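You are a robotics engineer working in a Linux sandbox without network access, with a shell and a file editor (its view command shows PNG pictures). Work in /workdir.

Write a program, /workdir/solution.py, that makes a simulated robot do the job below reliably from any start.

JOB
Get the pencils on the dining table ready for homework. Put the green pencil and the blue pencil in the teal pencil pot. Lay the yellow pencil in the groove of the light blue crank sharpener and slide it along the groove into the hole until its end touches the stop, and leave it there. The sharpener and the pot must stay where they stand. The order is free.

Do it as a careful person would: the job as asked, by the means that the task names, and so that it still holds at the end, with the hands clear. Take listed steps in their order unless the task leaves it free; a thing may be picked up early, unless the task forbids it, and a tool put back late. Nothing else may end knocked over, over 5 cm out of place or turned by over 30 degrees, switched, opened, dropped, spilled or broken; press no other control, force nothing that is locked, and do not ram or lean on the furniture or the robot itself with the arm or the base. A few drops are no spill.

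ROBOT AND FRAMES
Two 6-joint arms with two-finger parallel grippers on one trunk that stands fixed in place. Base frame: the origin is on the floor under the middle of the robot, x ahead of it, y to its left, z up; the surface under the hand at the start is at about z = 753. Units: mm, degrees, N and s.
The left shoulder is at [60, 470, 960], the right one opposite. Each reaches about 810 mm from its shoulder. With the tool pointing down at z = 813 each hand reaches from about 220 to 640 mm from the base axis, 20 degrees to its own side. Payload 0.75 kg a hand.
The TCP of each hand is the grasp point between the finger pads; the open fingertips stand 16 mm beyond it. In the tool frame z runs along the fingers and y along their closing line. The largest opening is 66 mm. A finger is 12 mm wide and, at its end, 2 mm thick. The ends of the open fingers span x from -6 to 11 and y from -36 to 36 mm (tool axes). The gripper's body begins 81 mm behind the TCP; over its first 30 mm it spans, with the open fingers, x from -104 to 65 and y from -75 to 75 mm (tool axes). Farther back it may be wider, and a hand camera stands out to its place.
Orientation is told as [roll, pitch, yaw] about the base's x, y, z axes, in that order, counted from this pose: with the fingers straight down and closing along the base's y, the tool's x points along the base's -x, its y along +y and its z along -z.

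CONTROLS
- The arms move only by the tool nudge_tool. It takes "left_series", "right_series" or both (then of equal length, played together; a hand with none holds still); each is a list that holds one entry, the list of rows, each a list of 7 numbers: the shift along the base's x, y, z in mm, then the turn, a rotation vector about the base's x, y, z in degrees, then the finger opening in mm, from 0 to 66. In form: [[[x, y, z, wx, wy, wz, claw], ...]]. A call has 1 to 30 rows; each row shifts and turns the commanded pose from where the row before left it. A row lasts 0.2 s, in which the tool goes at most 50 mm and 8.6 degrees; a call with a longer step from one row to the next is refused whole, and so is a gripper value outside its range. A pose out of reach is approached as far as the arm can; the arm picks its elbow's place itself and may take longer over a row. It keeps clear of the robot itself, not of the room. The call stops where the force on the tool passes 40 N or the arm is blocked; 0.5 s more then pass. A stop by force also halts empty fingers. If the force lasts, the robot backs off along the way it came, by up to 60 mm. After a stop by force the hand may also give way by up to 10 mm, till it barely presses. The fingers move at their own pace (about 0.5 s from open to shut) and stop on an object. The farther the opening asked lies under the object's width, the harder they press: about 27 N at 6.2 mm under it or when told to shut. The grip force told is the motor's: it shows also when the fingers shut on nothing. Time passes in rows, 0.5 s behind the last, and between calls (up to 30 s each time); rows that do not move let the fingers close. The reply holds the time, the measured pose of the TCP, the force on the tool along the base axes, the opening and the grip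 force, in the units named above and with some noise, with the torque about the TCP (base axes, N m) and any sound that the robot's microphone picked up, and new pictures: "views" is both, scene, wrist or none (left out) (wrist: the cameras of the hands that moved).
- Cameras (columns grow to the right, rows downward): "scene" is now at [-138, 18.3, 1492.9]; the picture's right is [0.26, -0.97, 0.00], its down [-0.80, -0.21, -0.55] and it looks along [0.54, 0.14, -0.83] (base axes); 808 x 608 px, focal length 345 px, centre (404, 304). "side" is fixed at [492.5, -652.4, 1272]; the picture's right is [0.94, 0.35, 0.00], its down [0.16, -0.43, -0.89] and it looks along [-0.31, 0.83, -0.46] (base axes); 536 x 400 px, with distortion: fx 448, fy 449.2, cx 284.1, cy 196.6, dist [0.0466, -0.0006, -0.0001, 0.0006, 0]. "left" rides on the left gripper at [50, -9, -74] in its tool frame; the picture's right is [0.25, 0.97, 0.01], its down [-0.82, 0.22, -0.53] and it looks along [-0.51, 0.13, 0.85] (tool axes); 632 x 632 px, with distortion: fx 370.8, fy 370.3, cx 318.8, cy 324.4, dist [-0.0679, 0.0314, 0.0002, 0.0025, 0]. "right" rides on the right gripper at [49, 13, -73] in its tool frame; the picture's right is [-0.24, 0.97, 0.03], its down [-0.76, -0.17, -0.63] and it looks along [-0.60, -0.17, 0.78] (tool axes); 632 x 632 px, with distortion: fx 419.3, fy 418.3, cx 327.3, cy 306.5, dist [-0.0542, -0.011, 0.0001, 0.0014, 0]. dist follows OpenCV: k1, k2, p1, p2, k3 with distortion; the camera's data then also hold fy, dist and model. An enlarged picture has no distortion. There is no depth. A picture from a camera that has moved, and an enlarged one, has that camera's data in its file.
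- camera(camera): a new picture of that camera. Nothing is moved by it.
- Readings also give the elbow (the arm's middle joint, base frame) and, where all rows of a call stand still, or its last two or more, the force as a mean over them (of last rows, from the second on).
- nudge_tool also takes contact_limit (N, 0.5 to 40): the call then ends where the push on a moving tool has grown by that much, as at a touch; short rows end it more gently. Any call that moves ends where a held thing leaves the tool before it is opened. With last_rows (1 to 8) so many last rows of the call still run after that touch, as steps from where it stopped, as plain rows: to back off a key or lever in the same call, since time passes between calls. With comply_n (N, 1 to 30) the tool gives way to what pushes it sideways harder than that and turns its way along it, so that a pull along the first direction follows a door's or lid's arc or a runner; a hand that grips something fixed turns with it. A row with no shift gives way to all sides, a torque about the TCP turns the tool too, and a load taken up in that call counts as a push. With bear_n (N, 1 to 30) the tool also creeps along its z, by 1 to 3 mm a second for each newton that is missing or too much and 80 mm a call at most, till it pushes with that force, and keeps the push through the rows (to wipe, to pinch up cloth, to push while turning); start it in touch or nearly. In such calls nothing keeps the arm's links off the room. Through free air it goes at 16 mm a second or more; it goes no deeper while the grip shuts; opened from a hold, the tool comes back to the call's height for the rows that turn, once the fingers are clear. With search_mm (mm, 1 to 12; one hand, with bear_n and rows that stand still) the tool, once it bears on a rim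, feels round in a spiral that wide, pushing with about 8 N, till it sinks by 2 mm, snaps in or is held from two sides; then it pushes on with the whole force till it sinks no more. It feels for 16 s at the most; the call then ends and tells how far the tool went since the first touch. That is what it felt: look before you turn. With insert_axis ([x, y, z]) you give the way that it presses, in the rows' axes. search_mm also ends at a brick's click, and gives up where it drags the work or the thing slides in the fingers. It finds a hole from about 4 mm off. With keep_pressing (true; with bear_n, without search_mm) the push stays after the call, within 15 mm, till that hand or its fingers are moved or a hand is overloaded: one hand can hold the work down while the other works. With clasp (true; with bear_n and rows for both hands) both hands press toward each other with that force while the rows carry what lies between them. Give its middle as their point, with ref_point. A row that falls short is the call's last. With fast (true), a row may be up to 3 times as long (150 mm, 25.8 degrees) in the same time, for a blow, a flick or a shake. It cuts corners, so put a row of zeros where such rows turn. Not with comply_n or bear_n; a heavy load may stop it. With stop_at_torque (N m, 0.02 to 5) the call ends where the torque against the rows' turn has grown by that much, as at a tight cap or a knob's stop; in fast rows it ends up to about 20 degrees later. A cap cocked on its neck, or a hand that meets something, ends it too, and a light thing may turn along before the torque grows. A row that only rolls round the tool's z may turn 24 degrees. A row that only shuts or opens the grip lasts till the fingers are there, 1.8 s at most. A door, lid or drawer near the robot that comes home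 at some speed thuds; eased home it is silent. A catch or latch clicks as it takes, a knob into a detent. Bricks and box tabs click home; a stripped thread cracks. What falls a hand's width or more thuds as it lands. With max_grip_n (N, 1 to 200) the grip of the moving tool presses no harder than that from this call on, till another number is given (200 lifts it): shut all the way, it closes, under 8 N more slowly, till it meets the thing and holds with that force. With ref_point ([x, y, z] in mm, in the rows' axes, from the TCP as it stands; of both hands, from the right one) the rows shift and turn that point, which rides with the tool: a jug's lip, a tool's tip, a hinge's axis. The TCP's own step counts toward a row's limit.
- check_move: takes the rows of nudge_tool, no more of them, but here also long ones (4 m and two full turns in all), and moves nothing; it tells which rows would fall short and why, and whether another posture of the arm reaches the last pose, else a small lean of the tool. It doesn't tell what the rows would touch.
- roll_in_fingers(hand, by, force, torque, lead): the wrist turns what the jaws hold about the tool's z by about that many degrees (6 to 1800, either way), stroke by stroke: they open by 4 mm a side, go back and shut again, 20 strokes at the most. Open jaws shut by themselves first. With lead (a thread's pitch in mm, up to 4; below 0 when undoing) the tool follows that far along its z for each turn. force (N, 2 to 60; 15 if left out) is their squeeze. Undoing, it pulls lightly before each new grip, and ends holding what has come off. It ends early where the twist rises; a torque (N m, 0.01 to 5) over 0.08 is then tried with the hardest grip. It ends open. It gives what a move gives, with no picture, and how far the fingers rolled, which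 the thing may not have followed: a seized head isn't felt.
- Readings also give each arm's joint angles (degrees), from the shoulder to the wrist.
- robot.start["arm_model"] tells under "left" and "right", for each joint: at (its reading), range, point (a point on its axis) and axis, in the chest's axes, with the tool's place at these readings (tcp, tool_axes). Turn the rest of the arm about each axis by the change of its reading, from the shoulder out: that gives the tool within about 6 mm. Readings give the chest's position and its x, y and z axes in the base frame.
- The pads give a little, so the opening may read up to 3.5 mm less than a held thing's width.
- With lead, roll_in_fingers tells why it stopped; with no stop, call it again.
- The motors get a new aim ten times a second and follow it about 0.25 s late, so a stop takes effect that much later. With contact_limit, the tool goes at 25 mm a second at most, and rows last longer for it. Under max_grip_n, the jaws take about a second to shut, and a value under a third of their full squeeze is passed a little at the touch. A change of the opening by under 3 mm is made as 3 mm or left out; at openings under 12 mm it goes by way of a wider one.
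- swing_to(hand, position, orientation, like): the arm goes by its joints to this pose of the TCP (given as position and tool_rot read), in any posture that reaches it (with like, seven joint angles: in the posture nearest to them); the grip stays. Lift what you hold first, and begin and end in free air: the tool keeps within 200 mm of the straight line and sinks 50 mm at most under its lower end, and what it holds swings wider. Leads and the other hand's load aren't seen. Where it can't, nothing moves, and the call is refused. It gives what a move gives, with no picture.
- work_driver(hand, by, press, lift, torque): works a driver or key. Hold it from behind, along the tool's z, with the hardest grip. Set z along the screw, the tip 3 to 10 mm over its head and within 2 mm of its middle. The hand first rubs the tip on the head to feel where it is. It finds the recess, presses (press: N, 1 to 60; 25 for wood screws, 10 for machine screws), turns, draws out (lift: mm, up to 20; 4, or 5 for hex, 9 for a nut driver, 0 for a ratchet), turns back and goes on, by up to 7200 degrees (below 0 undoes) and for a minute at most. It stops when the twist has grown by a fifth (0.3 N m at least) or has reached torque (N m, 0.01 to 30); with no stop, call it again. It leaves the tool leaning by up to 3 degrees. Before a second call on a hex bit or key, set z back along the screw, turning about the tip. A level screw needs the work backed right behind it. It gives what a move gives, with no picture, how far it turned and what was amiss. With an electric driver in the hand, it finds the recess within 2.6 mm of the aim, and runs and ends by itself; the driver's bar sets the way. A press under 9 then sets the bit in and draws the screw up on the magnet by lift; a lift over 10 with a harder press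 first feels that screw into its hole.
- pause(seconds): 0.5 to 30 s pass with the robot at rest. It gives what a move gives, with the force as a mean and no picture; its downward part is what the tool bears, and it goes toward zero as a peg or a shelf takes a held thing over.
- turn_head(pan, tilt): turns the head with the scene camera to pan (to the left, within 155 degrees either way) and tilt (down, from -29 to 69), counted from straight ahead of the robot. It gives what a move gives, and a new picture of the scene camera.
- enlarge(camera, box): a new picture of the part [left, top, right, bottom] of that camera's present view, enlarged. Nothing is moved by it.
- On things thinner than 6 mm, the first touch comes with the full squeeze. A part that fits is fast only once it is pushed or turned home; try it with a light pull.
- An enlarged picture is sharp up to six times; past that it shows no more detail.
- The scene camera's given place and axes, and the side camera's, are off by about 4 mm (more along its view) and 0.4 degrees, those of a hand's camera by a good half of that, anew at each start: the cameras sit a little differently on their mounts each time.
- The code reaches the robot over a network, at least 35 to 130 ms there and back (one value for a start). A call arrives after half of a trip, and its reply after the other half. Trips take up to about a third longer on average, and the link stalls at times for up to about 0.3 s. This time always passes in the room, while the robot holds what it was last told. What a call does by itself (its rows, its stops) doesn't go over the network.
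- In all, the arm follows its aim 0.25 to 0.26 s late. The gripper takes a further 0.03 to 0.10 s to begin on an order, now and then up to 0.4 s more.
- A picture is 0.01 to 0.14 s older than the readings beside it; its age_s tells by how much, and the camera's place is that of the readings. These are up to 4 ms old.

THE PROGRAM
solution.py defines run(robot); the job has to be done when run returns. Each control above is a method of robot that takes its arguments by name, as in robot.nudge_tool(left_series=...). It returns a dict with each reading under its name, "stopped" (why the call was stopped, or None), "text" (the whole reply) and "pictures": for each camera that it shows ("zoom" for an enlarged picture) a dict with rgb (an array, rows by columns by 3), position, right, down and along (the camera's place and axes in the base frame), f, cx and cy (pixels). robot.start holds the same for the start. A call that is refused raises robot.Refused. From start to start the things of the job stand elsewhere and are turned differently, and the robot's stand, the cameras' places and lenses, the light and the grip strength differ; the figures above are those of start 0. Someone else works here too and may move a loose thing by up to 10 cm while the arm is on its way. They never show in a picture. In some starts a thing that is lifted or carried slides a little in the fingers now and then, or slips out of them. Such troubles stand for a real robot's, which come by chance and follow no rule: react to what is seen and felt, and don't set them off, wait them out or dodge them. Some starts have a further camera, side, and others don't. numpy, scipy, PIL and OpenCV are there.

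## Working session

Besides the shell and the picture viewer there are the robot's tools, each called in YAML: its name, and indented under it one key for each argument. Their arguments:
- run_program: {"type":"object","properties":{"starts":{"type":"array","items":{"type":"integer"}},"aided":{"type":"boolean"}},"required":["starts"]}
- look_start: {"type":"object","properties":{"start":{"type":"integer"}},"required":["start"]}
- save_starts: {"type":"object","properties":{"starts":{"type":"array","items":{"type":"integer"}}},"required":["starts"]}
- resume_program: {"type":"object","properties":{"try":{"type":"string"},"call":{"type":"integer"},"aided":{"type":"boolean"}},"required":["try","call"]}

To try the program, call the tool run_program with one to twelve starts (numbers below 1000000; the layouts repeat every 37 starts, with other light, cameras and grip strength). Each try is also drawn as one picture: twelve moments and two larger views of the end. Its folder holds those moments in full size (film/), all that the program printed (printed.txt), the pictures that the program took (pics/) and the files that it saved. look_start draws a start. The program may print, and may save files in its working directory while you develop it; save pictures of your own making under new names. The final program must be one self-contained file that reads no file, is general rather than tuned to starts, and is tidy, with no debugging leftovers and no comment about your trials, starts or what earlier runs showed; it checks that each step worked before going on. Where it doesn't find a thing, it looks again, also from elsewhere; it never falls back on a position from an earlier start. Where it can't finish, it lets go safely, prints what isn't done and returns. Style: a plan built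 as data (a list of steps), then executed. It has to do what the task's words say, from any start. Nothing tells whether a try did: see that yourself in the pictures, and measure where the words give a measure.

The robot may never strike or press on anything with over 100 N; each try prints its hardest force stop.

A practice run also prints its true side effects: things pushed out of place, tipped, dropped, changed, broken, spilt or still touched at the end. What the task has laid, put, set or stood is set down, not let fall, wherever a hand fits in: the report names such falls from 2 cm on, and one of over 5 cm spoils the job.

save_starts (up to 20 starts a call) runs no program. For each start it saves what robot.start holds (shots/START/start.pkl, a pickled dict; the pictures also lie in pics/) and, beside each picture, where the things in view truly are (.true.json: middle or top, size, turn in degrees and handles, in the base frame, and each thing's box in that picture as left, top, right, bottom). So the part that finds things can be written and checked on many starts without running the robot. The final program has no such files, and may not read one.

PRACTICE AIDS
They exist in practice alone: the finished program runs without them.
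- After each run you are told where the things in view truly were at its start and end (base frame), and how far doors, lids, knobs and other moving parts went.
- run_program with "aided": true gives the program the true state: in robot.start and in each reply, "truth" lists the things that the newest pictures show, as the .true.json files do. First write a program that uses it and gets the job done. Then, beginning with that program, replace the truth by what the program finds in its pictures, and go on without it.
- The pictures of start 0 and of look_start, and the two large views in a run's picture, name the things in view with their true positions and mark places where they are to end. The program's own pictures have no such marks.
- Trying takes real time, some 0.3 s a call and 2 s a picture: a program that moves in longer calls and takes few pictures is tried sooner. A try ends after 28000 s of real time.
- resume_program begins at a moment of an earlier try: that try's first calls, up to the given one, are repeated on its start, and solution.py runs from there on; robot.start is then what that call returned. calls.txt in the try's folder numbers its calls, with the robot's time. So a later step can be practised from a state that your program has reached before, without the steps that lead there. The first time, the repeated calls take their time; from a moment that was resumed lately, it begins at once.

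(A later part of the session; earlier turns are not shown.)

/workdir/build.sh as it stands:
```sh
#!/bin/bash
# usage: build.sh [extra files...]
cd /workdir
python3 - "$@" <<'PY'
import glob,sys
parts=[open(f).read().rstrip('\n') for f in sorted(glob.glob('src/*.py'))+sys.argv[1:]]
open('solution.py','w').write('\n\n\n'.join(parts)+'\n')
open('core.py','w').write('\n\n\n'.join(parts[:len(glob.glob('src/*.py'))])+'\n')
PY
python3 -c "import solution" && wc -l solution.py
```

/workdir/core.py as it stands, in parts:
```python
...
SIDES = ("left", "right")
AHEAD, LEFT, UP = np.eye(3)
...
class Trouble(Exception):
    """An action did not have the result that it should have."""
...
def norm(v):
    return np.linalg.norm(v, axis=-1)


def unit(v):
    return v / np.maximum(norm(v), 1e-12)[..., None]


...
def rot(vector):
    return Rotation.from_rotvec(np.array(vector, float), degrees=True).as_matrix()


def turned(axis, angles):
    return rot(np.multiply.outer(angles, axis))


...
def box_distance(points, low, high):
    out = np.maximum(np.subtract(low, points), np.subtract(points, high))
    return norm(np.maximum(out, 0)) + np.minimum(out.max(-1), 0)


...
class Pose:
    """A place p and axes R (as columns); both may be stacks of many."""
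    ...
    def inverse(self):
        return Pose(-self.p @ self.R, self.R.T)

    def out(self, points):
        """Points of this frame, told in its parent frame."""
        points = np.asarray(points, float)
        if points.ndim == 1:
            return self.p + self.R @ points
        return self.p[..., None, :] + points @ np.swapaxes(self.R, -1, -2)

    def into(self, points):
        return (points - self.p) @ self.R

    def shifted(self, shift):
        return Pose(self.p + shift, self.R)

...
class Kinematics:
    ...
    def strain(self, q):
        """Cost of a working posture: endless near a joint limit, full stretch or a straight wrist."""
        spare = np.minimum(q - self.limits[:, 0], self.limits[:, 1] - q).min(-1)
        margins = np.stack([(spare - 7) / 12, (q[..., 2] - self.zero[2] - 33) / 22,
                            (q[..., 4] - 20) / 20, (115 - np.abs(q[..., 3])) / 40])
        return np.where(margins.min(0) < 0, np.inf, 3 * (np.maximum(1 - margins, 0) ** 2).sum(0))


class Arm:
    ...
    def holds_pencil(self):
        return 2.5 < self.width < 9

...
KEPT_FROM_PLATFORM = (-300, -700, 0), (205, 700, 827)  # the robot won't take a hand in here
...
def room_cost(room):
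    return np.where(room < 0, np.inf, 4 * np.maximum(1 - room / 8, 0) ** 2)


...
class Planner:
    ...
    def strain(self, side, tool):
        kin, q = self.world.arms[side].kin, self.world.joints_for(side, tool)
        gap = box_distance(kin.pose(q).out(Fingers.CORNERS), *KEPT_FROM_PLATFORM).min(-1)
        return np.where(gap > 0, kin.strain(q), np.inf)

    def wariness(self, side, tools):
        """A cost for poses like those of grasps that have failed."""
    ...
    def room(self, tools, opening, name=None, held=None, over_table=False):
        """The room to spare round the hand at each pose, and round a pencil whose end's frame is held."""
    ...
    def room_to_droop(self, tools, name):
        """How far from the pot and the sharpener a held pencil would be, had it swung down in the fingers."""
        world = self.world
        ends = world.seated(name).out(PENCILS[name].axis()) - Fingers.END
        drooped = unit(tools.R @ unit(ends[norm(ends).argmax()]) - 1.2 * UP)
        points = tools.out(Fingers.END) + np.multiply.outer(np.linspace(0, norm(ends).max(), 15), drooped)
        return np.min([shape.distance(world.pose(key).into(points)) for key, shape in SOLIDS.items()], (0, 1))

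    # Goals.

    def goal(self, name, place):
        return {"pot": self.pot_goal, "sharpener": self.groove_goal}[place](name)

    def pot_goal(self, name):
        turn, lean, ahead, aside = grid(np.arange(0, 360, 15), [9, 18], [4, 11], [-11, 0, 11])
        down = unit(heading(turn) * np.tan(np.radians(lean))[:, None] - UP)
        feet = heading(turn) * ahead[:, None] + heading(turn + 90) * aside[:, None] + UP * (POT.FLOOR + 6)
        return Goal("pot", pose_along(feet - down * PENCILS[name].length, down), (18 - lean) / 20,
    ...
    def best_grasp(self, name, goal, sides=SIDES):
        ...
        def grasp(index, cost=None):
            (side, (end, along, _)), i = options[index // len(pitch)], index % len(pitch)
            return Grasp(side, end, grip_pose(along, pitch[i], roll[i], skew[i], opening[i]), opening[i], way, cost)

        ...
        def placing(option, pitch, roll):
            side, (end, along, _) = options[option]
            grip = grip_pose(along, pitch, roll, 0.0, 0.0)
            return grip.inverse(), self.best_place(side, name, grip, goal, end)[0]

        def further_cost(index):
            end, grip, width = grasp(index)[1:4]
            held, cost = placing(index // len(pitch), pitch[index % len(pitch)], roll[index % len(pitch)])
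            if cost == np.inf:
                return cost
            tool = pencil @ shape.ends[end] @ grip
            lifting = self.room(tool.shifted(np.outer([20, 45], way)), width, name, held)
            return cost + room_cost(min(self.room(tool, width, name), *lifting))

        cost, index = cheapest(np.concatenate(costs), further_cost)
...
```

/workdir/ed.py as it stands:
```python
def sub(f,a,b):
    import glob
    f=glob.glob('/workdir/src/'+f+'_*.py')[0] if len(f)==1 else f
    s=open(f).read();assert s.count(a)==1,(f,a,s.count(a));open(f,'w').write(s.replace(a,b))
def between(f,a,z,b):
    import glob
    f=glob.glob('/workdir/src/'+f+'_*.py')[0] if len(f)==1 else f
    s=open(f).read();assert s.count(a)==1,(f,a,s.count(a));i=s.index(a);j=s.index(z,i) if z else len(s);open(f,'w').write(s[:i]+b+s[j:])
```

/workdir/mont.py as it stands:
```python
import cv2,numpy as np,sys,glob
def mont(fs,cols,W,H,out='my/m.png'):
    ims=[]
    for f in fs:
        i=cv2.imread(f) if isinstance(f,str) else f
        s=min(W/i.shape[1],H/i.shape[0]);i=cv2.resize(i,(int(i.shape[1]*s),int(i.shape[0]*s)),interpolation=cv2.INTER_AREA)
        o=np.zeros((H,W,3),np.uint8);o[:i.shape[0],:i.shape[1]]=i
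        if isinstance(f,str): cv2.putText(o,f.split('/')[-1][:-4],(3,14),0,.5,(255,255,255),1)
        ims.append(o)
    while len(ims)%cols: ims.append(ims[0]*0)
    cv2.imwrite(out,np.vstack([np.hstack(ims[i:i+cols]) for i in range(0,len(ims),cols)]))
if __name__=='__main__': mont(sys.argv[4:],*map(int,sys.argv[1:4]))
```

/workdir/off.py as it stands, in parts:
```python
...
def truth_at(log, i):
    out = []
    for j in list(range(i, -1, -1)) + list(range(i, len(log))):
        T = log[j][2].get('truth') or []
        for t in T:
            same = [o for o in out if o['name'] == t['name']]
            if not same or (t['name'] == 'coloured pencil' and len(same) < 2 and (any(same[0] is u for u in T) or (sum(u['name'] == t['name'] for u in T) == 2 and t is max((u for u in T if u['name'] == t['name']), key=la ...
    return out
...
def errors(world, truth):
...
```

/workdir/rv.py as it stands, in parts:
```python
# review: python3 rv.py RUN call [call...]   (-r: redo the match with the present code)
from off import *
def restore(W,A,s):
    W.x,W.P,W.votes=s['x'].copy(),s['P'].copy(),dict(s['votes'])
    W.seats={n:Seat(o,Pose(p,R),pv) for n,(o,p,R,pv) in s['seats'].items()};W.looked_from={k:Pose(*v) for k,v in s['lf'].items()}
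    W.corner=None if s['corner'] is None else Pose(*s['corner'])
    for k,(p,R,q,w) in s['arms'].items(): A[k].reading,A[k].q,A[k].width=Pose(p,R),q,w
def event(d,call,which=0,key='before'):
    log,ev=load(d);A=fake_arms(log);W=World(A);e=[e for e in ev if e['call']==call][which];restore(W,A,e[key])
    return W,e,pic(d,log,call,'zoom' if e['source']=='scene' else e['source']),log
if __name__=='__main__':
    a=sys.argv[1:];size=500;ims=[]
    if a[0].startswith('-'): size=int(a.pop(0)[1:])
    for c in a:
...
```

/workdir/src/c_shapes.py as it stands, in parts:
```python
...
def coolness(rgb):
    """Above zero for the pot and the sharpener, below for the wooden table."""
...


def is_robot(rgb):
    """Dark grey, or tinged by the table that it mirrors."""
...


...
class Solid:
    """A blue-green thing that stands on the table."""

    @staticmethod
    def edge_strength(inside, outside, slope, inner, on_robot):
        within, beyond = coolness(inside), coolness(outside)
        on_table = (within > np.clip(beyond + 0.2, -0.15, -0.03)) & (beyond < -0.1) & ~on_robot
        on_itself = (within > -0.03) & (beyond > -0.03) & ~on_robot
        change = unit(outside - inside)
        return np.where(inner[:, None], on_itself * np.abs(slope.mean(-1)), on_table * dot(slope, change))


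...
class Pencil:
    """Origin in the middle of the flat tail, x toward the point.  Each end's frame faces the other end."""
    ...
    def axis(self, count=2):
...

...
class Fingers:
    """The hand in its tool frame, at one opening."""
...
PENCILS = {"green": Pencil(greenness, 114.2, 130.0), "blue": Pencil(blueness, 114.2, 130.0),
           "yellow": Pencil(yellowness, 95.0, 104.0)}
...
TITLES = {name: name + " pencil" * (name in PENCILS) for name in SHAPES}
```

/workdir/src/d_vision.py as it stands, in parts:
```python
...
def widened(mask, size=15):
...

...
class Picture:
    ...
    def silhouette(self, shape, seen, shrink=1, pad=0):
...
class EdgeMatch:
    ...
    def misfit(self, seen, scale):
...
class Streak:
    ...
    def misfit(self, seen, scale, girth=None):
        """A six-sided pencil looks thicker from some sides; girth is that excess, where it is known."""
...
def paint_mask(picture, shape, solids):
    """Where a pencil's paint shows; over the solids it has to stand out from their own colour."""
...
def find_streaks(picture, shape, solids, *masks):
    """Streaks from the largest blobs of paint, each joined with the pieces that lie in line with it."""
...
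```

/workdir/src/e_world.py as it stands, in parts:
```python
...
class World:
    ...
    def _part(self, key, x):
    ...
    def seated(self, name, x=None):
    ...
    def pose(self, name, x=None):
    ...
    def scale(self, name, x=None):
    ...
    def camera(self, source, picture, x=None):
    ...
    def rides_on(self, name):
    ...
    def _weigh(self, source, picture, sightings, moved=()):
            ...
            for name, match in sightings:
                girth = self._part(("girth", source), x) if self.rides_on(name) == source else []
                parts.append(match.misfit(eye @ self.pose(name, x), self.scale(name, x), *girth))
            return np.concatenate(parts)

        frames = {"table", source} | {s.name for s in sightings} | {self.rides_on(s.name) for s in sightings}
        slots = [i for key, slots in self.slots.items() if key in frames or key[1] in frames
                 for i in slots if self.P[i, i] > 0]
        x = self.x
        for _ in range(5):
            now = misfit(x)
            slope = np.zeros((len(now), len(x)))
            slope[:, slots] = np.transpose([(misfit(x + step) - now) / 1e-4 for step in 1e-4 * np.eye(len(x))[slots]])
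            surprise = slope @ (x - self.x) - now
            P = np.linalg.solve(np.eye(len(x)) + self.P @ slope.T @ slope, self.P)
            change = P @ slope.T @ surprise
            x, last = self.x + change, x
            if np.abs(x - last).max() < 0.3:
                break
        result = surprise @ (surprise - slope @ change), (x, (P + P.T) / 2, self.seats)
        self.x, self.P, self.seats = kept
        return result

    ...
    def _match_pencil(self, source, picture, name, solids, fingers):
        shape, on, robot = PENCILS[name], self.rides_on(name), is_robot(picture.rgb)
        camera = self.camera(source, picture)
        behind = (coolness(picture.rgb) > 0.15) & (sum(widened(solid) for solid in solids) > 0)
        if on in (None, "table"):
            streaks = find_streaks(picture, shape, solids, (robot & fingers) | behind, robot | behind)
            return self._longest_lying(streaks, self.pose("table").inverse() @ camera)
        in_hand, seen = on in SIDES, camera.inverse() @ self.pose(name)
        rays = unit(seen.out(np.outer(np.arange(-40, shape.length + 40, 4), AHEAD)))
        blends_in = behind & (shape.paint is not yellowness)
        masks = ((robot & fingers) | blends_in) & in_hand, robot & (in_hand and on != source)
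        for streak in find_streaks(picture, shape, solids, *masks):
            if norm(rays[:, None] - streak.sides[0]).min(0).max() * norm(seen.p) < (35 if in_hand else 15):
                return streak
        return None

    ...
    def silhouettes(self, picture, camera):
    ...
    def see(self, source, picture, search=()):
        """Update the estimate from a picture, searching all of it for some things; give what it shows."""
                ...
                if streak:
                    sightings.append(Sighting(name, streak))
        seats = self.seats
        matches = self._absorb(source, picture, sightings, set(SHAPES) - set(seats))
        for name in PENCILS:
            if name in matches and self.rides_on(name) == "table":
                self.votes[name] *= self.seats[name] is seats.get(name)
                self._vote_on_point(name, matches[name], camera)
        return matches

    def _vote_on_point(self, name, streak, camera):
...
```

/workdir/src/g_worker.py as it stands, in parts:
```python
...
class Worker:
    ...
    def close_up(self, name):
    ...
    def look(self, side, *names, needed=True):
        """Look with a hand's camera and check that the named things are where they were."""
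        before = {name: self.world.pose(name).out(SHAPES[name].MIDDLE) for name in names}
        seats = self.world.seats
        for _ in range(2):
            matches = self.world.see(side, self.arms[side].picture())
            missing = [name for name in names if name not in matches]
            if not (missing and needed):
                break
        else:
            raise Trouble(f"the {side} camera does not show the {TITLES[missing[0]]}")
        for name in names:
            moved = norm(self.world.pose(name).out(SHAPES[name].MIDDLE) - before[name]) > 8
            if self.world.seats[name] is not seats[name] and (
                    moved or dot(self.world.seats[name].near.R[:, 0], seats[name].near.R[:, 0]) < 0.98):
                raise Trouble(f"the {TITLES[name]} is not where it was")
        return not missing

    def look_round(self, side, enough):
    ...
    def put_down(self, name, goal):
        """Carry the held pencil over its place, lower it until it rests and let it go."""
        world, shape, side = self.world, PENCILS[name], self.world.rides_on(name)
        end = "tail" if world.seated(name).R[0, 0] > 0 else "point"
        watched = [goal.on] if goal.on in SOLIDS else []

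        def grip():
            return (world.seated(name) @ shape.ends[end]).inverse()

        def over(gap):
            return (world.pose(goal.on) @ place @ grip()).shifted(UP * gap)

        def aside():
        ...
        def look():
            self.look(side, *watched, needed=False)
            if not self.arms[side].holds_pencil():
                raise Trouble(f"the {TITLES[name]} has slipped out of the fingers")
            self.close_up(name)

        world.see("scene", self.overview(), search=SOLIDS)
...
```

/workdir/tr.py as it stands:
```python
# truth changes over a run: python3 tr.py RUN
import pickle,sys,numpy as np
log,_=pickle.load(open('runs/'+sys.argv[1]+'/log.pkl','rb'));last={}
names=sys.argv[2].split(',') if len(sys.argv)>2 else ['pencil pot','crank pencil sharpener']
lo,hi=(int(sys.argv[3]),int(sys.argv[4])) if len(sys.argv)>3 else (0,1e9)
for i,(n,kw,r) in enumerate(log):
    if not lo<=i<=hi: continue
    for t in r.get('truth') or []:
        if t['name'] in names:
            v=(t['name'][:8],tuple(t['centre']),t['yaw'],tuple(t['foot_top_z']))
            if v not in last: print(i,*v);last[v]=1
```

View /workdir/my/m.png

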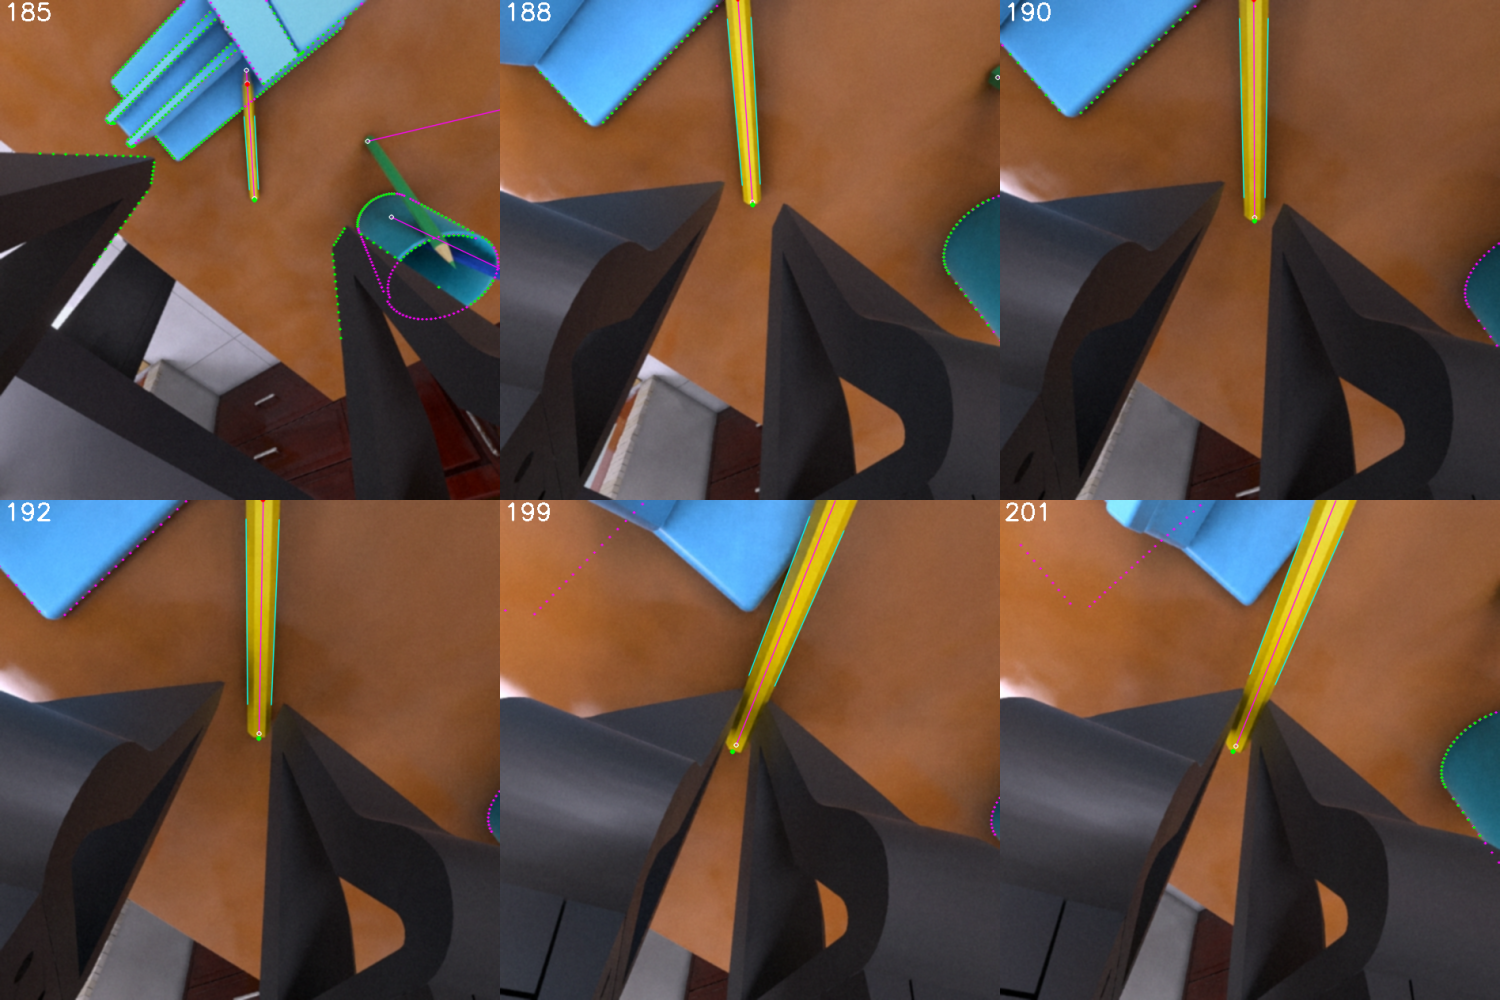

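```bash
cd /workdir && cat t32.py off.py ed.py; cat > t39.py <<'E'
from rv import *
d='runs/021_start44'
for c in (75,76,78,79):
    W,e,p,log=event(d,c,-1)
    src=e['source'];cam=W.camera(src,p);solids=W.silhouettes(p,cam)
    fingers=False
    if src in SIDES: fingers=widened(p.silhouette(Fingers(W.arms[src].width),cam.inverse()@W.pose(src)),41)
    shape=PENCILS['green'];robot=is_robot(p.rgb)
    behind=(coolness(p.rgb)>0.15)&(sum(widened(s) for s in solids)>0)
    st=find_streaks(p,shape,solids,(robot&fingers)|behind,robot&(src!='right'))
    print(c,len(st),paint_mask(p,shape,solids).sum(),[(s.open,s.wood.round(2)) for s in st])
E
python3 t39.py
```

```text
# streak debug: RUN:CALL:name
from rv import *
ims=[]
for a in sys.argv[1:]:
    run,c,name=a.split(':');W,e,p,log=event('runs/'+run,int(c),-1);cam=W.camera(e['source'],p);shape=PENCILS[name]
    rec=[]
    def tr(frame,ev,arg):
        if frame.f_code is Streak.__init__.__code__:
            def loc(f,ev,arg):
                if ev=='return': rec.append((f.f_lineno,dict(f.f_locals)))
                return loc
            return loc
    sys.settrace(tr);m=W.see(e['source'],p,e['search']);sys.settrace(None)
    im=np.ascontiguousarray(p.rgb[...,::-1].clip(0,255).astype(np.uint8));pm=paint_mask(p,shape,W.silhouettes(p,cam))
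    g=cv2.cvtColor(((shape.paint(p.rgb)+.4)*180).clip(0,255).astype(np.uint8),cv2.COLOR_GRAY2BGR);cs,_=cv2.findContours(pm,1,1);cv2.drawContours(g,cs,-1,(0,0,255),1)
    print(a,list(m))
    for ln,L in rec:
        if L['shape'] is not shape: continue
        print('  line',open('core.py').read().split('\n')[ln-2].strip()[:70],'area',L['blob'].sum(),'half %.1f'%L['half'],'clean',L['clean'].sum() if 'clean' in L else None,getattr(L['self'],'open',''),getattr(L['self'],'wood',''))
        if 'edge' in L:
            for q in L['at'](L['s'],L['edge'])[0][::3]: cv2.circle(im,tuple(int(v) for v in q),1,(255,0,0),-1)
            for l in L['lines']:
                q=L['at'](L['s'],np.polyval(l,L['s']))[0]
                for v,c in zip(q,L['clean']): im[int(np.clip(v[1],0,im.shape[0]-1)),int(np.clip(v[0],0,im.shape[1]-1))]=(0,160,0) if c else (0,0,255)
    ims+=[im,g]
mont(ims,min(4,len(ims)),*(2*[630 if len(ims)<=2 else 480]))
import pickle, cv2, numpy as np, time, sys, types
from core import *
import core
from mont import mont
np.set_printoptions(precision=2, suppress=True, linewidth=200)
def load(d):
    log, events = pickle.load(open(d + '/log.pkl', 'rb'))
    return log, events
def pic(d, log, i, cam=None):
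    ps = log[i][2]['pictures']; cam = cam or next(iter(ps))
    import glob
    fs = sorted(glob.glob(f'{d}/pics/*_{cam}.png'), key=lambda f: int(f.split('/')[-1].split('_')[0]))
    k = sum(cam in l[2]['pictures'] for l in log[i:])
    return Picture({**ps[cam], 'rgb': cv2.imread(fs[-k])[..., ::-1]})
def fake_arms(log):
    rb = types.SimpleNamespace(start=log[0][2])
    return {s: Arm(rb, s) for s in SIDES}
def truth_at(log, i):
    out = []
    for j in list(range(i, -1, -1)) + list(range(i, len(log))):
        T = log[j][2].get('truth') or []
        for t in T:
            same = [o for o in out if o['name'] == t['name']]
            if not same or (t['name'] == 'coloured pencil' and len(same) < 2 and (any(same[0] is u for u in T) or (sum(u['name'] == t['name'] for u in T) == 2 and t is max((u for u in T if u['name'] == t['name']), key=lambda u: norm(np.subtract(u['centre'], same[0]['centre'])))))): out.append(t)
    return out
def overlay(world, source, picture, matches, k=1):
    im = np.ascontiguousarray(picture.rgb[..., ::-1].clip(0, 255).astype(np.uint8))
    im = cv2.resize(im, None, fx=k, fy=k)
    cam = world.camera(source, picture)
    P = lambda p: tuple(int(v) for v in np.clip(((p + .5) * k - .5) * 16, -1e6, 1e6))
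    for n in world.seats:
        seen = cam.inverse() @ world.pose(n)
        if n in SOLIDS:
            for p in picture.pixel(seen.out(SOLIDS[n].outline(seen.inverse().p).points * world.scale(n))): cv2.circle(im, P(p), 16, (255, 0, 255), -1, 16, 4)
        else:
            s = PENCILS[n]; pts = picture.pixel(seen.out(np.array([[0, 0, 0], [s.painted, 0, 0], [s.length, 0, 0]]) * world.scale(n)))
            cv2.line(im, P(pts[0]), P(pts[2]), (255, 0, 255), 1, 16, 4)
            for p in pts: cv2.circle(im, P(p), 40, (255, 255, 255), 1, 16, 4)
    for n, m in matches.items():
        if isinstance(m, EdgeMatch):
            for p in m.pixels: cv2.circle(im, P(p), 20, (0, 255, 0), -1, 16, 4)
        else:
            for a, b in picture.pixel(m.sides): cv2.line(im, P(a), P(b), (255, 255, 0), 1, 16, 4)
            for p, o in zip(picture.pixel(m.ends), m.open): cv2.circle(im, P(p), 40, (0, 255, 0) if o else (0, 0, 255), -1, 16, 4)
    return im
TN = {'pot': 'pencil pot', 'sharpener': 'crank pencil sharpener', 'yellow': 'pencil', 'green': 'coloured pencil', 'blue': 'coloured pencil'}
def errors(world, truth):
    out = []
    for n in world.seats:
        p = world.pose(n); c = p.p if n in SOLIDS else p.out([PENCILS[n].length / 2, 0, 0])
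        ts = [t for t in truth if t['name'] == TN[n]]
        if not ts: continue
        t = min(ts, key=lambda t: norm(np.array(t['centre']) - c))
        tc = np.array(t['centre']); 
        if n in SOLIDS: tc[2] = t['foot_top_z'][0]
        if norm(c - tc) > 40 and n in('green','blue') and len(ts)<2: continue
        dy = (yaw_of(p.R[:, 0]) - t['yaw'] - (90 if n == 'sharpener' else 0) + 180) % 360 - 180
        out.append('%s(%s%s)' % (n[0], ' '.join('%.1f' % v for v in c - tc), '' if n == 'pot' else ' |%.1f' % dy))
    return ' '.join(out)
if __name__ == '__main__':
  for d in sys.argv[1:]:
    log, _ = load(d); A = fake_arms(log); W = World(A); ims = []; nz = 0
    for i, (name, kw, r) in enumerate(log):
        if 'left_position' in r:
            for a in A.values(): a._read(r)
        if not r['pictures'] or name in ('start', 'turn_head'): continue
        p = pic(d, log, i); src = 'scene' if name == 'enlarge' else next(iter(r['pictures']))
        t = time.time(); m = W.see(src, p, search=nz == 0)
        if nz == 0: W.find_table_corner(p); print(d, 'corner', W.corner.p, yaw_of(W.corner.R[:, 0]))
        nz += 1
        print(i, src, '%.1fs' % (time.time() - t), ''.join(k[0] for k in m), errors(W, truth_at(log, i)))
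        im = overlay(W, src, p, m); cv2.putText(im, str(i), (5, 25), 0, 1, (255, 255, 255), 2); ims.append(im); cv2.imwrite(f'my/o{i}.png', im)
    mont(ims, 4, 500, 420)
def sub(f,a,b):
    import glob
    f=glob.glob('/workdir/src/'+f+'_*.py')[0] if len(f)==1 else f
    s=open(f).read();assert s.count(a)==1,(f,a,s.count(a));open(f,'w').write(s.replace(a,b))
def between(f,a,z,b):
    import glob
    f=glob.glob('/workdir/src/'+f+'_*.py')[0] if len(f)==1 else f
    s=open(f).read();assert s.count(a)==1,(f,a,s.count(a));i=s.index(a);j=s.index(z,i) if z else len(s);open(f,'w').write(s[:i]+b+s[j:])
75 1 2951 [(array([ True,  True]), array([-0.22, -0.12], dtype=float32))]
76 1 5497 [(array([False,  True]), array([-0.67, -0.13], dtype=float32))]
78 1 2844 [(array([ True,  True]), array([-0.2 , -0.02], dtype=float32))]
79 1 5335 [(array([False,  True]), array([-0.63, -0.13], dtype=float32))]
```

```bash
cd /workdir && ls runs | wc -l; grep -l "slipped\|left the\|leaves" runs/*/printed.txt; grep -h "slipped\|stopped" runs/*/printed.txt | sort | uniq -c; python3 - <<'E'
import glob,re
# put_down looks at which neither camera saw the pencil
for f in sorted(glob.glob('runs/021*/trace.txt')):
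    L=open(f).read().split('\n');name=None;prev=None
    for l in L:
        w=l.split()
        if len(w)>2 and w[1]=='put_down': name=w[2][0]
        elif len(w)>1 and w[1] in('survey','lower_to','TROUBLE'): name=None
        elif name and len(w)>2 and w[1]=='see':
            seen=name in (w[3].lower() if len(w)>3 and w[3]!='tipz' else '')
            if w[2]=='scene' and prev is not None:
                if not(seen and prev): print(f[5:16],w[0],name,'hand',prev,'scene',seen)
                prev=None
            elif w[2]!='scene': prev=seen
E
```

```text
70
runs/019_start15/printed.txt
runs/019_start17/printed.txt
      1   the left arm was stopped: stopped in row 6 (left hand): the held thing left the tool; the commanded pose is now the measured one
      1   the right arm was stopped: stopped in row 1 (right hand): the held thing left the tool; the commanded pose is now the measured one
      1 6.37136173248291 ['stopped', 'text', 'right hand would fall short', 'truth', 'pictures'] right hand would fall short: row 2, 3, 4, 5, 6, 7, 8, 9, 10, 11, 12, 13, 14, 15, 16, 17, 18, 19, 20, 21, 22, 23, 24, 25, 26, 27, 28, 29 (row 2: joint 6 at its end (1 is at the shoulder); short by 45.0 mm and 58.0 degrees; no clear posture reaches the last pose from here; it does with the tool turned by [-10.0, 11.0, -4.0] degrees about the base axes)
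      1 {'stopped': None, 'text': 'every row is in reach', 'every row is in reach': '', 'pictures': {}}
021_start41 158 y hand True scene False
021_start44 76 g hand False scene False
021_start44 79 g hand False scene False
021_start44 168 b hand True scene False
021_start44 171 b hand True scene False
021_start44 205 y hand True scene False
021_start44 208 y hand True scene False
021_start44 256 y hand True scene False
021_start44 259 y hand True scene False
021_start44 262 y hand True scene False
021_start45 125 b hand True scene False
021_start45 128 b hand True scene False
021_start45 207 y hand True scene False
021_start45 210 y hand True scene False
021_start45 213 y hand True scene False
021_start46 85 g hand True scene False
021_start46 91 g hand True scene False
021_start48 139 y hand True scene False
021_start48 142 y hand True scene False
021_start48 145 y hand True scene False
021_start48 249 g hand True scene False
021_start48 252 g hand True scene False
021_start49 197 y hand True scene False
021_start49 200 y hand True scene False
021_start50 139 b hand True scene False
021_start50 142 b hand True scene False
```

```bash
cd /workdir && cp -r src my/src_021 && cat > e8.py <<'E'
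from ed import *
between('e','''        in_hand, seen = on in SIDES, camera.inverse() @ self.pose(name)
''','''    @staticmethod
    def _longest_lying''','''        in_hand, seen, pivot = on in SIDES, camera.inverse() @ self.pose(name), self.seats[name].pivot
        swung = seen @ Pose(AHEAD * pivot, turned(LEFT, np.arange(-90, 91, 15) * in_hand))
        rays = unit(swung.out(np.outer(np.arange(-40, shape.length + 40, 4) - pivot, AHEAD)))
        blends_in = behind & (shape.paint is not yellowness)
        masks = ((robot & fingers) | blends_in) & in_hand, robot & (in_hand and on != source)
        for streak in find_streaks(picture, shape, solids, *masks):
            if norm(rays[:, :, None] - streak.sides[0]).min(1).max(1).min() * norm(seen.p) < (25 if in_hand else 15):
                return streak
        return None

''')
sub('f','''        gap = box_distance(kin.pose(q).out(Fingers.CORNERS), *KEPT_FROM_PLATFORM).min(-1)
        return np.where(gap > 0, kin.strain(q), np.inf)
''','''        gap = box_distance(kin.pose(q).out(Fingers.CORNERS), *KEPT_FROM_PLATFORM).min(-1)
        height = self.world.pose("table").into(tool.out(Fingers.CORNERS))[..., 2].min(-1)
        return np.where((gap > 0) & (height > 8), kin.strain(q), np.inf)
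''')
sub('f','''    # Goals.
''','''    def swings_free(self, name, end, along, skew):
        """Whether a lying pencil strikes nothing when skewed fingers shut and turn it."""
        turns = Pose(AHEAD * along, turned(UP, np.linspace(0, skew, 5))) @ Pose(-AHEAD * along)
        points = (self.world.pose(name) @ PENCILS[name].ends[end] @ turns).out(PENCILS[name].axis(20))
        distance = self.distance(np.stack([points, points + 12 * UP], 1), name)
        return (distance > np.minimum(distance[0], Pencil.RADIUS + 2) - 0.5).all()

    # Goals.
''')
sub('f','''            end, grip, width = grasp(index)[1:4]
            held, cost = placing(index // len(pitch), pitch[index % len(pitch)], roll[index % len(pitch)])
            if cost == np.inf:
                return cost
            tool = pencil @ shape.ends[end] @ grip
            lifting = self.room(tool.shifted(np.outer([20, 45], way)), width, name, held)
            return cost + room_cost(min(self.room(tool, width, name), *lifting))
''','''            option, i = divmod(index, len(pitch))
            (end, along, _), (held, cost) = options[option][1], placing(option, pitch[i], roll[i])
            if cost == np.inf or (skew[i] and not self.swings_free(name, end, along, skew[i])):
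                return np.inf
            tool = pencil @ shape.ends[end] @ grasp(index).grip
            lifting = self.room(tool.shifted(np.outer([20, 45], way)), opening[i], name, held)
            return cost + room_cost(min(self.room(tool, opening[i], name), *lifting))
''')
sub('g','''        return not missing
''','''        return matches
''')
sub('g','''        end = "tail" if world.seated(name).R[0, 0] > 0 else "point"
''','''        end = "tail" if world.seats[name].pivot < shape.length / 2 else "point"
''')
sub('g','''            return (world.seated(name) @ shape.ends[end]).inverse()
''','''            held = world.seated(name) @ shape.ends[end]
            if goal.on == "table":       # which turns a pencil back that hangs too steeply from the fingers
                excess = max(np.degrees(np.arctan2(held.R[2, 0], held.R[0, 0])) - max(goal.pitches), 0)
                held = Pose(Fingers.END, rot(LEFT * excess)) @ Pose(-Fingers.END) @ held
            return held.inverse()
''')
sub('g','''            self.look(side, *watched, needed=False)
            if not self.arms[side].holds_pencil():
                raise Trouble(f"the {TITLES[name]} has slipped out of the fingers")
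            self.close_up(name)
''','''            shown = self.look(side, *watched, needed=False)
            if not self.arms[side].holds_pencil():
                raise Trouble(f"the {TITLES[name]} has slipped out of the fingers")
            if name not in {*shown, *self.close_up(name)[1]} and watched:
                raise Trouble(f"no camera shows how the {TITLES[name]} sits in the fingers")
''')
E
python3 e8.py && grep -n "self.look(" src/g_worker.py && ./build.sh && python3 rv.py -500 021_start44 75 76 78 79; cat > t40.py <<'E'
from rv import *
d='runs/021_start44'
W,e,p,log=event(d,75,-1);A=W.arms
for c in (75,76,78,79):
    _,e,p,_=event(d,c,-1)
    for k,(pp,R,q,w) in e['before']['arms'].items(): A[k].reading,A[k].q,A[k].width=Pose(pp,R),q,w
    m=W.see(e['source'],p);s=W.seated('green')
    print(c,list(m),errors(W,truth_at(log,c)),np.degrees(np.arctan2(-s.R[2,0],-s.R[0,0])),s.into(Fingers.END))
E
python3 t40.py
```

```text
159:        self.look(side, name)
170:        self.look(side, name)
173:            self.look(side, name, needed=False)
183:        self.look(side)
186:        self.look(side, name)
209:            shown = self.look(side, *watched, needed=False)
282:        self.look(side, "sharpener", name)
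287:            self.look(side, name)
298:            self.look(side, name, *["sharpener"] * int(at[0] + step > SHARPENER.MOUTH - 10))
303:        self.look(side, "sharpener", name)
1772 solution.py
75 right ['sharpener'] ['sharpener'] s(-2.1 4.2 1.9 |0.9) p(-0.3 4.5 1.9) g(-10.7 -31.1 0.6 |178.8) y(-0.1 2.4 1.3 |0.5) b(1.5 1.7 1.3 |0.4)
76 scene ['sharpener', 'pot'] ['sharpener', 'pot'] s(-2.2 4.3 1.7 |0.9) p(-0.4 4.6 1.7) g(-10.7 -31.0 0.5 |178.8) y(-0.2 2.5 1.2 |0.5) b(1.4 1.7 1.2 |0.4)
78 right ['sharpener'] ['sharpener'] s(-2.1 4.3 1.6 |0.9) p(-0.4 4.6 1.6) g(-9.9 -31.9 -0.4 |179.7) y(-0.2 2.5 1.0 |0.5) b(1.4 1.7 1.0 |0.4)
79 scene ['sharpener', 'pot'] ['sharpener', 'pot', 'green'] s(-2.0 4.4 1.5 |0.9) p(-0.3 4.6 1.5) g(-0.4 3.7 1.2 |1.9) y(-0.1 2.5 0.9 |0.5) b(1.5 1.7 0.9 |0.4)
75 ['sharpener'] s(-2.1 4.2 1.9 |0.9) p(-0.3 4.5 1.9) g(-10.7 -31.1 0.6 |178.8) y(-0.1 2.4 1.3 |0.5) b(1.5 1.7 1.3 |0.4) 15.727457148440259 [105.84   1.37  -4.47]
76 ['sharpener', 'pot'] s(-2.2 4.3 1.7 |0.9) p(-0.4 4.6 1.7) g(-10.7 -31.0 0.5 |178.8) y(-0.2 2.5 1.2 |0.5) b(1.4 1.7 1.2 |0.4) 15.727832378705962 [105.84   1.37  -4.47]
78 ['sharpener'] s(-2.1 4.3 1.6 |0.9) p(-0.4 4.6 1.6) g(-9.9 -31.9 -0.4 |179.7) y(-0.2 2.5 1.0 |0.5) b(1.4 1.7 1.0 |0.4) 15.72170052598041 [105.86   1.37  -4.47]
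79 ['sharpener', 'pot', 'green'] s(-2.0 4.4 1.5 |0.9) p(-0.3 4.6 1.5) g(-0.4 3.7 1.2 |1.9) y(-0.1 2.5 0.9 |0.5) b(1.5 1.7 0.9 |0.4) 73.03737751862283 [105.09   1.39  -7.01]
```

View /workdir/my/m.png

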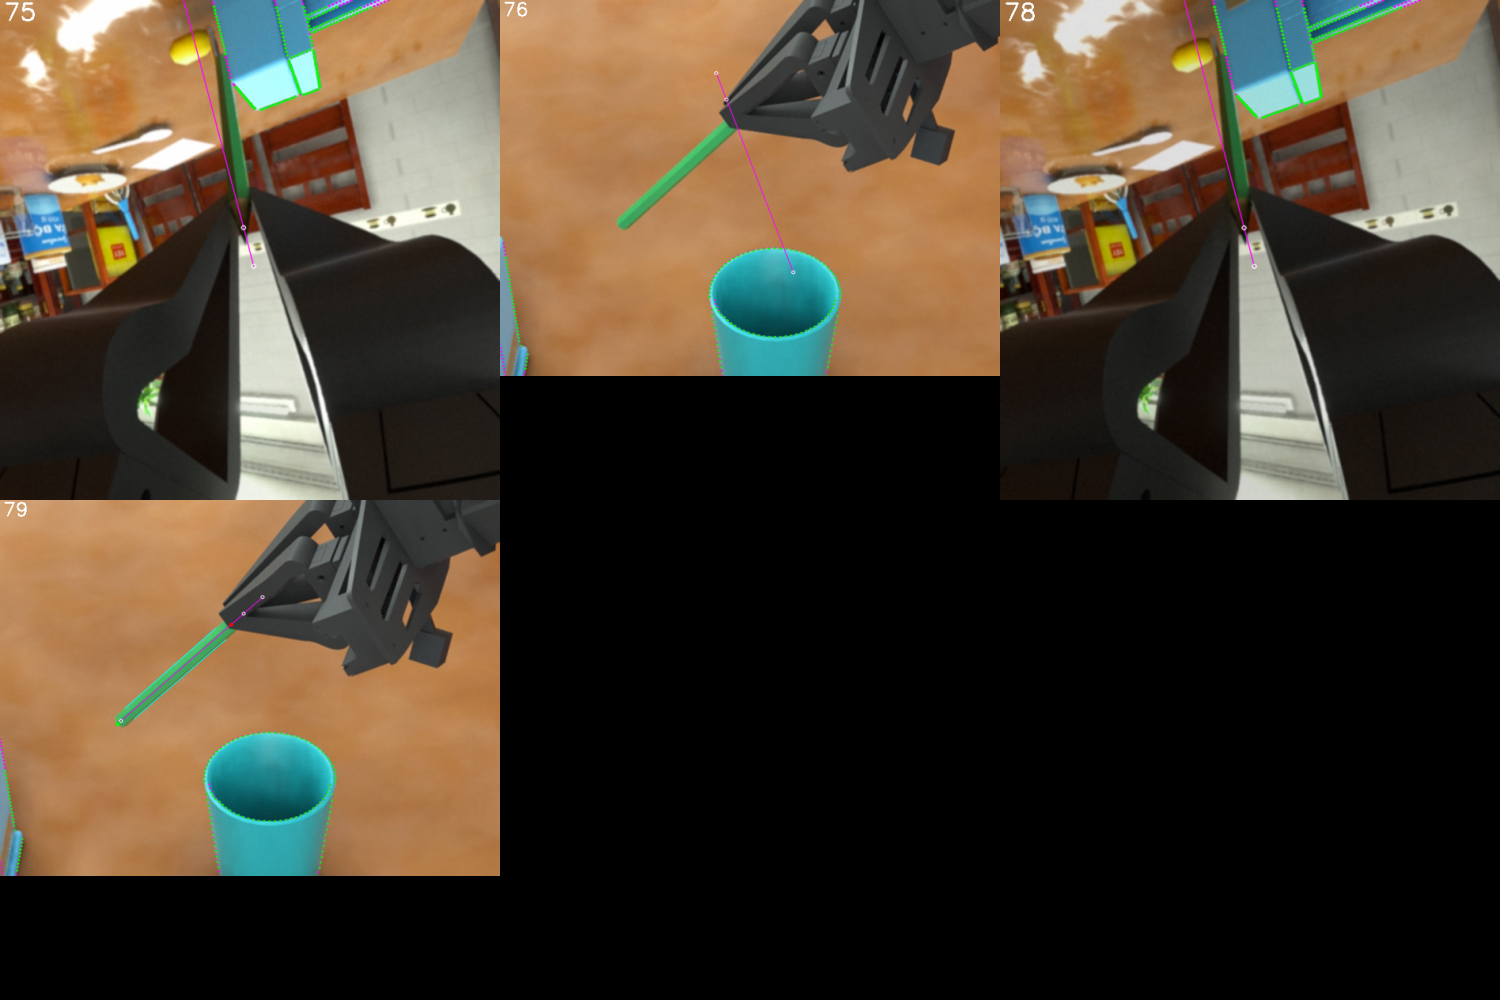

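```bash
cd /workdir && cat > t41.py <<'E'
from rv import *
d='runs/021_start44'
for c in (75,76,78,79):
    W,e,p,log=event(d,c,-1);src=e['source']
    w=W._weigh
    def ww(s,pp,si,moved=()):
        r=w(s,pp,si,moved);print('   ',[x.name for x in si],moved,'%.1f'%r[0],r[1][0][W.slots['green']]);W.si=si if len(si)>len(getattr(W,'si',[])) else W.si;return r
    W._weigh=ww
    print(c);m=W.see(src,p)
    g=dict(W.si).get('green')
    if g:
        for a in range(-80,81,10):
            x=W.x.copy();x[W.slots['green'][4]]+=a
            mf=g.misfit(W.camera(src,p).inverse()@W.pose('green',x),W.scale('green'),*(W._part(('girth',src),x) if src!='scene' else []))
            if abs(a)>=40 and norm(mf)<60 or a==0: print('     ',a,mf)
E
python3 t41.py
```

```text
75
    ['sharpener', 'green'] set() 1330.1 [ 16.72  -0.51   1.88   0.   -93.16   5.3   -0.03]
    ['green'] set() 1304.8 [ 16.67  -0.62   1.96   0.   -93.25   5.04  -0.03]
    ['sharpener'] set() 6.9 [ 0.74 -1.39  1.13  0.   -3.71 -0.83 -0.  ]
    ['sharpener', 'green'] {'sharpener'} 1325.4 [ 16.71  -0.53   1.89   0.   -93.17   5.24  -0.03]
    ['sharpener', 'green'] {'green'} 741.3 [ -86.04   -0.07   -1.05    0.   -152.62    0.12   -0.  ]
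      -70 [-13.3    5.91 -11.8    0.56 -21.62]
      -60 [  0.25   8.15 -18.41  -2.51 -12.84]
      -50 [  7.79   9.64 -22.16  -4.05  10.71]
      -40 [ 12.77  10.74 -24.63  -4.94  38.08]
      0 [ 24.46  13.85 -30.56  -6.62 124.44]
76
    ['sharpener', 'pot', 'green'] set() 181.7 [ -2.08  -1.32   1.96   0.   -59.95  -0.14   0.  ]
    ['pot', 'green'] set() 180.7 [ -2.08  -1.32   1.95   0.   -59.96  -0.14   0.  ]
    ['sharpener', 'green'] set() 179.9 [ -2.08  -1.32   1.96   0.   -59.95  -0.14   0.  ]
    ['sharpener', 'pot'] set() 2.7 [ 0.74 -1.39  1.13  0.   -3.71 -0.83 -0.  ]
    ['sharpener', 'pot', 'green'] {'sharpener'} 180.9 [ -2.08  -1.32   1.96   0.   -59.96  -0.14   0.  ]
    ['sharpener', 'pot', 'green'] {'pot'} 181.0 [ -2.08  -1.32   1.96   0.   -59.95  -0.14   0.  ]
    ['sharpener', 'pot', 'green'] {'green'} 2634.1 [ 43.67  -0.07  59.16   0.   -69.43  -1.51   0.  ]
      -60 [-21.83 -35.91  -0.12   0.03   0.86]
      -50 [-12.73  26.76  -0.15   0.03  -4.69]
      0 [ 32.06 258.09  -5.79   0.24 120.82]
78
    ['sharpener', 'green'] set() 1241.1 [ 14.58  -0.45   1.63   0.   -93.95   5.49  -0.02]
    ['green'] set() 1231.3 [ 14.59  -0.47   1.67   0.   -93.99   5.44  -0.02]
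    ['sharpener'] set() 4.7 [ 0.73 -1.39  1.13  0.   -3.7  -0.83 -0.  ]
    ['sharpener', 'green'] {'sharpener'} 1237.3 [ 14.59  -0.45   1.66   0.   -93.97   5.47  -0.02]
    ['sharpener', 'green'] {'green'} 655.7 [ -85.31   -0.42   -0.74    0.   -151.27    0.19   -0.  ]
      -70 [-11.44   5.23 -12.93   0.16 -21.61]
      -60 [  0.46   7.48 -18.8   -2.44 -12.8 ]
      -50 [  7.24   8.97 -22.23  -3.78  10.73]
      -40 [ 11.78  10.08 -24.54  -4.58  38.07]
      0 [ 22.65  13.21 -30.25  -6.12 124.3 ]
79
    ['sharpener', 'pot', 'green'] set() 186.2 [ -2.52  -1.29   2.12   0.   -60.09  -0.15   0.  ]
    ['pot', 'green'] set() 185.4 [ -2.51  -1.3    2.12   0.   -60.09  -0.15   0.  ]
    ['sharpener', 'green'] set() 184.6 [ -2.51  -1.3    2.12   0.   -60.09  -0.15   0.  ]
    ['sharpener', 'pot'] set() 2.3 [ 0.73 -1.39  1.13  0.   -3.7  -0.83 -0.  ]
    ['sharpener', 'pot', 'green'] {'sharpener'} 185.7 [ -2.51  -1.29   2.12   0.   -60.09  -0.15   0.  ]
    ['sharpener', 'pot', 'green'] {'pot'} 185.8 [ -2.52  -1.29   2.12   0.   -60.09  -0.15   0.  ]
    ['sharpener', 'pot', 'green'] {'green'} 8.5 [ -5.27  -1.37   1.57   0.   -61.02  -0.79  -0.  ]
      0 [-0.38 -0.3  -0.13  0.04 -0.44]
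```

```bash
cd /workdir && cat > e9.py <<'E'
from ed import *
sub('e','''        x = self.x
        for _ in range(5):
''','''        x = self.x
        for name in moved:
            if self.rides_on(name) in SIDES:
                swung = x + np.outer(np.arange(-90, 91, 6), np.eye(len(x))[self.slots[name][4]])
                x = min(swung, key=lambda x: np.abs(misfit(x)).sum())
        for _ in range(5):
''')
E
python3 e9.py && ./build.sh && python3 t40.py; python3 rv.py -500 021_start50 $(grep "see scene" runs/021_start50/trace.txt | tail -1 | cut -d' ' -f1) 021_start51 $(grep "see scene" runs/021_start51/trace.txt | tail -2 | cut -d' ' -f1); cat runs/021_start5[01]/printed.txt; python3 tr.py 021_start51 "coloured pencil,pencil" | tail -8
```

```text
1776 solution.py
75 ['sharpener'] s(-2.1 4.2 1.9 |0.9) p(-0.3 4.5 1.9) g(-10.7 -31.1 0.6 |178.8) y(-0.1 2.4 1.3 |0.5) b(1.5 1.7 1.3 |0.4) 15.727457148440259 [105.84   1.37  -4.47]
76 ['sharpener', 'pot', 'green'] s(-2.1 4.3 1.7 |0.9) p(-0.4 4.6 1.7) g(-1.0 4.7 1.7 |1.9) y(-0.2 2.5 1.2 |0.5) b(1.4 1.7 1.1 |0.4) 72.89565982105557 [105.3    1.4   -6.75]
78 ['sharpener'] s(-2.1 4.3 1.5 |0.9) p(-0.3 4.6 1.5) g(-0.4 3.8 0.9 |1.9) y(-0.2 2.5 1.0 |0.5) b(1.5 1.7 0.9 |0.4) 72.9747106400126 [105.43   1.41  -7.04]
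79 ['sharpener', 'pot', 'green'] s(-2.0 4.3 1.5 |0.9) p(-0.3 4.6 1.5) g(-0.4 3.8 0.9 |1.9) y(-0.1 2.5 1.0 |0.5) b(1.5 1.7 0.9 |0.4) 73.01545444751358 [105.4    1.41  -7.09]
200 scene ['sharpener'] ['sharpener'] s(6.1 -2.0 0.3 |-0.7) p(6.5 -2.3 0.3) g(14.0 -7.0 1.7 |159.6) b(15.0 -3.4 3.2 |173.4)
444 scene ['sharpener'] ['sharpener'] s(0.1 0.7 1.1 |0.1) p(1.0 0.6 1.1)
445 scene ['pot', 'blue'] ['pot', 'blue'] s(0.1 0.7 1.1 |0.1) p(1.0 0.6 1.1) y(83.4 74.4 50.5 |-13.9) b(166.6 -226.7 0.6 |-43.3)
put the blue pencil in the pot
  test drop of blue at 23/44
put the green pencil in the pot
  the green pencil is not where it was
put the green pencil in the pot
  test drop of green at 34/34
lay the yellow pencil in the groove
  test drop of yellow at 9/14
put the blue pencil in the pot
lay the yellow pencil in the groove
  no hand can get at the yellow pencil
lay the yellow pencil in the groove
  no hand can get at the yellow pencil
lay the yellow pencil in the groove
  no hand can get at the yellow pencil
lay the yellow pencil in the groove
  no hand can get at the yellow pencil
lay the yellow pencil in the groove
  no hand can get at the yellow pencil
lay the yellow pencil in the groove
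  no hand can get at the yellow pencil
lay the yellow pencil in the groove
  no hand can get at the yellow pencil
Not done: lay the yellow pencil in the groove; slide the yellow pencil to the stop
put the green pencil in the pot
  test drop of green at 34/45
put the blue pencil in the pot
  test drop of blue at 40/50
lay the yellow pencil in the groove
  the yellow pencil is not where it was
lay the yellow pencil in the groove
  test drop of yellow at 15/18
slide the yellow pencil to the stop
put the blue pencil in the pot
  no hand can get at the blue pencil
put the blue pencil in the pot
  no hand can get at the blue pencil
put the blue pencil in the pot
  no hand can get at the blue pencil
put the blue pencil in the pot
  no hand can get at the blue pencil
put the blue pencil in the pot
  no hand can get at the blue pencil
put the blue pencil in the pot
  no hand can get at the blue pencil
put the blue pencil in the pot
  no hand can get at the blue pencil
Not done: put the green pencil in the pot; put the blue pencil in the pot
0 coloured (432.0, -37.0, 751.0) -3.0 (747.0, 755.0)
0 coloured (349.0, -8.0, 751.0) 5.0 (747.0, 755.0)
0 pencil (370.0, 65.0, 751.0) 7.0 (747.0, 755.0)
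22 coloured (432.0, -38.0, 751.0) -2.0 (747.0, 755.0)
24 coloured (433.0, -37.0, 783.0) -2.0 (779.0, 787.0)
27 coloured (436.0, -182.0, 945.0) -119.0 (923.0, 967.0)
28 coloured (441.0, -184.0, 936.0) -134.0 (898.0, 974.0)
29 coloured (514.0, -422.0, 100.0) -113.0 (35.0, 165.0)
```

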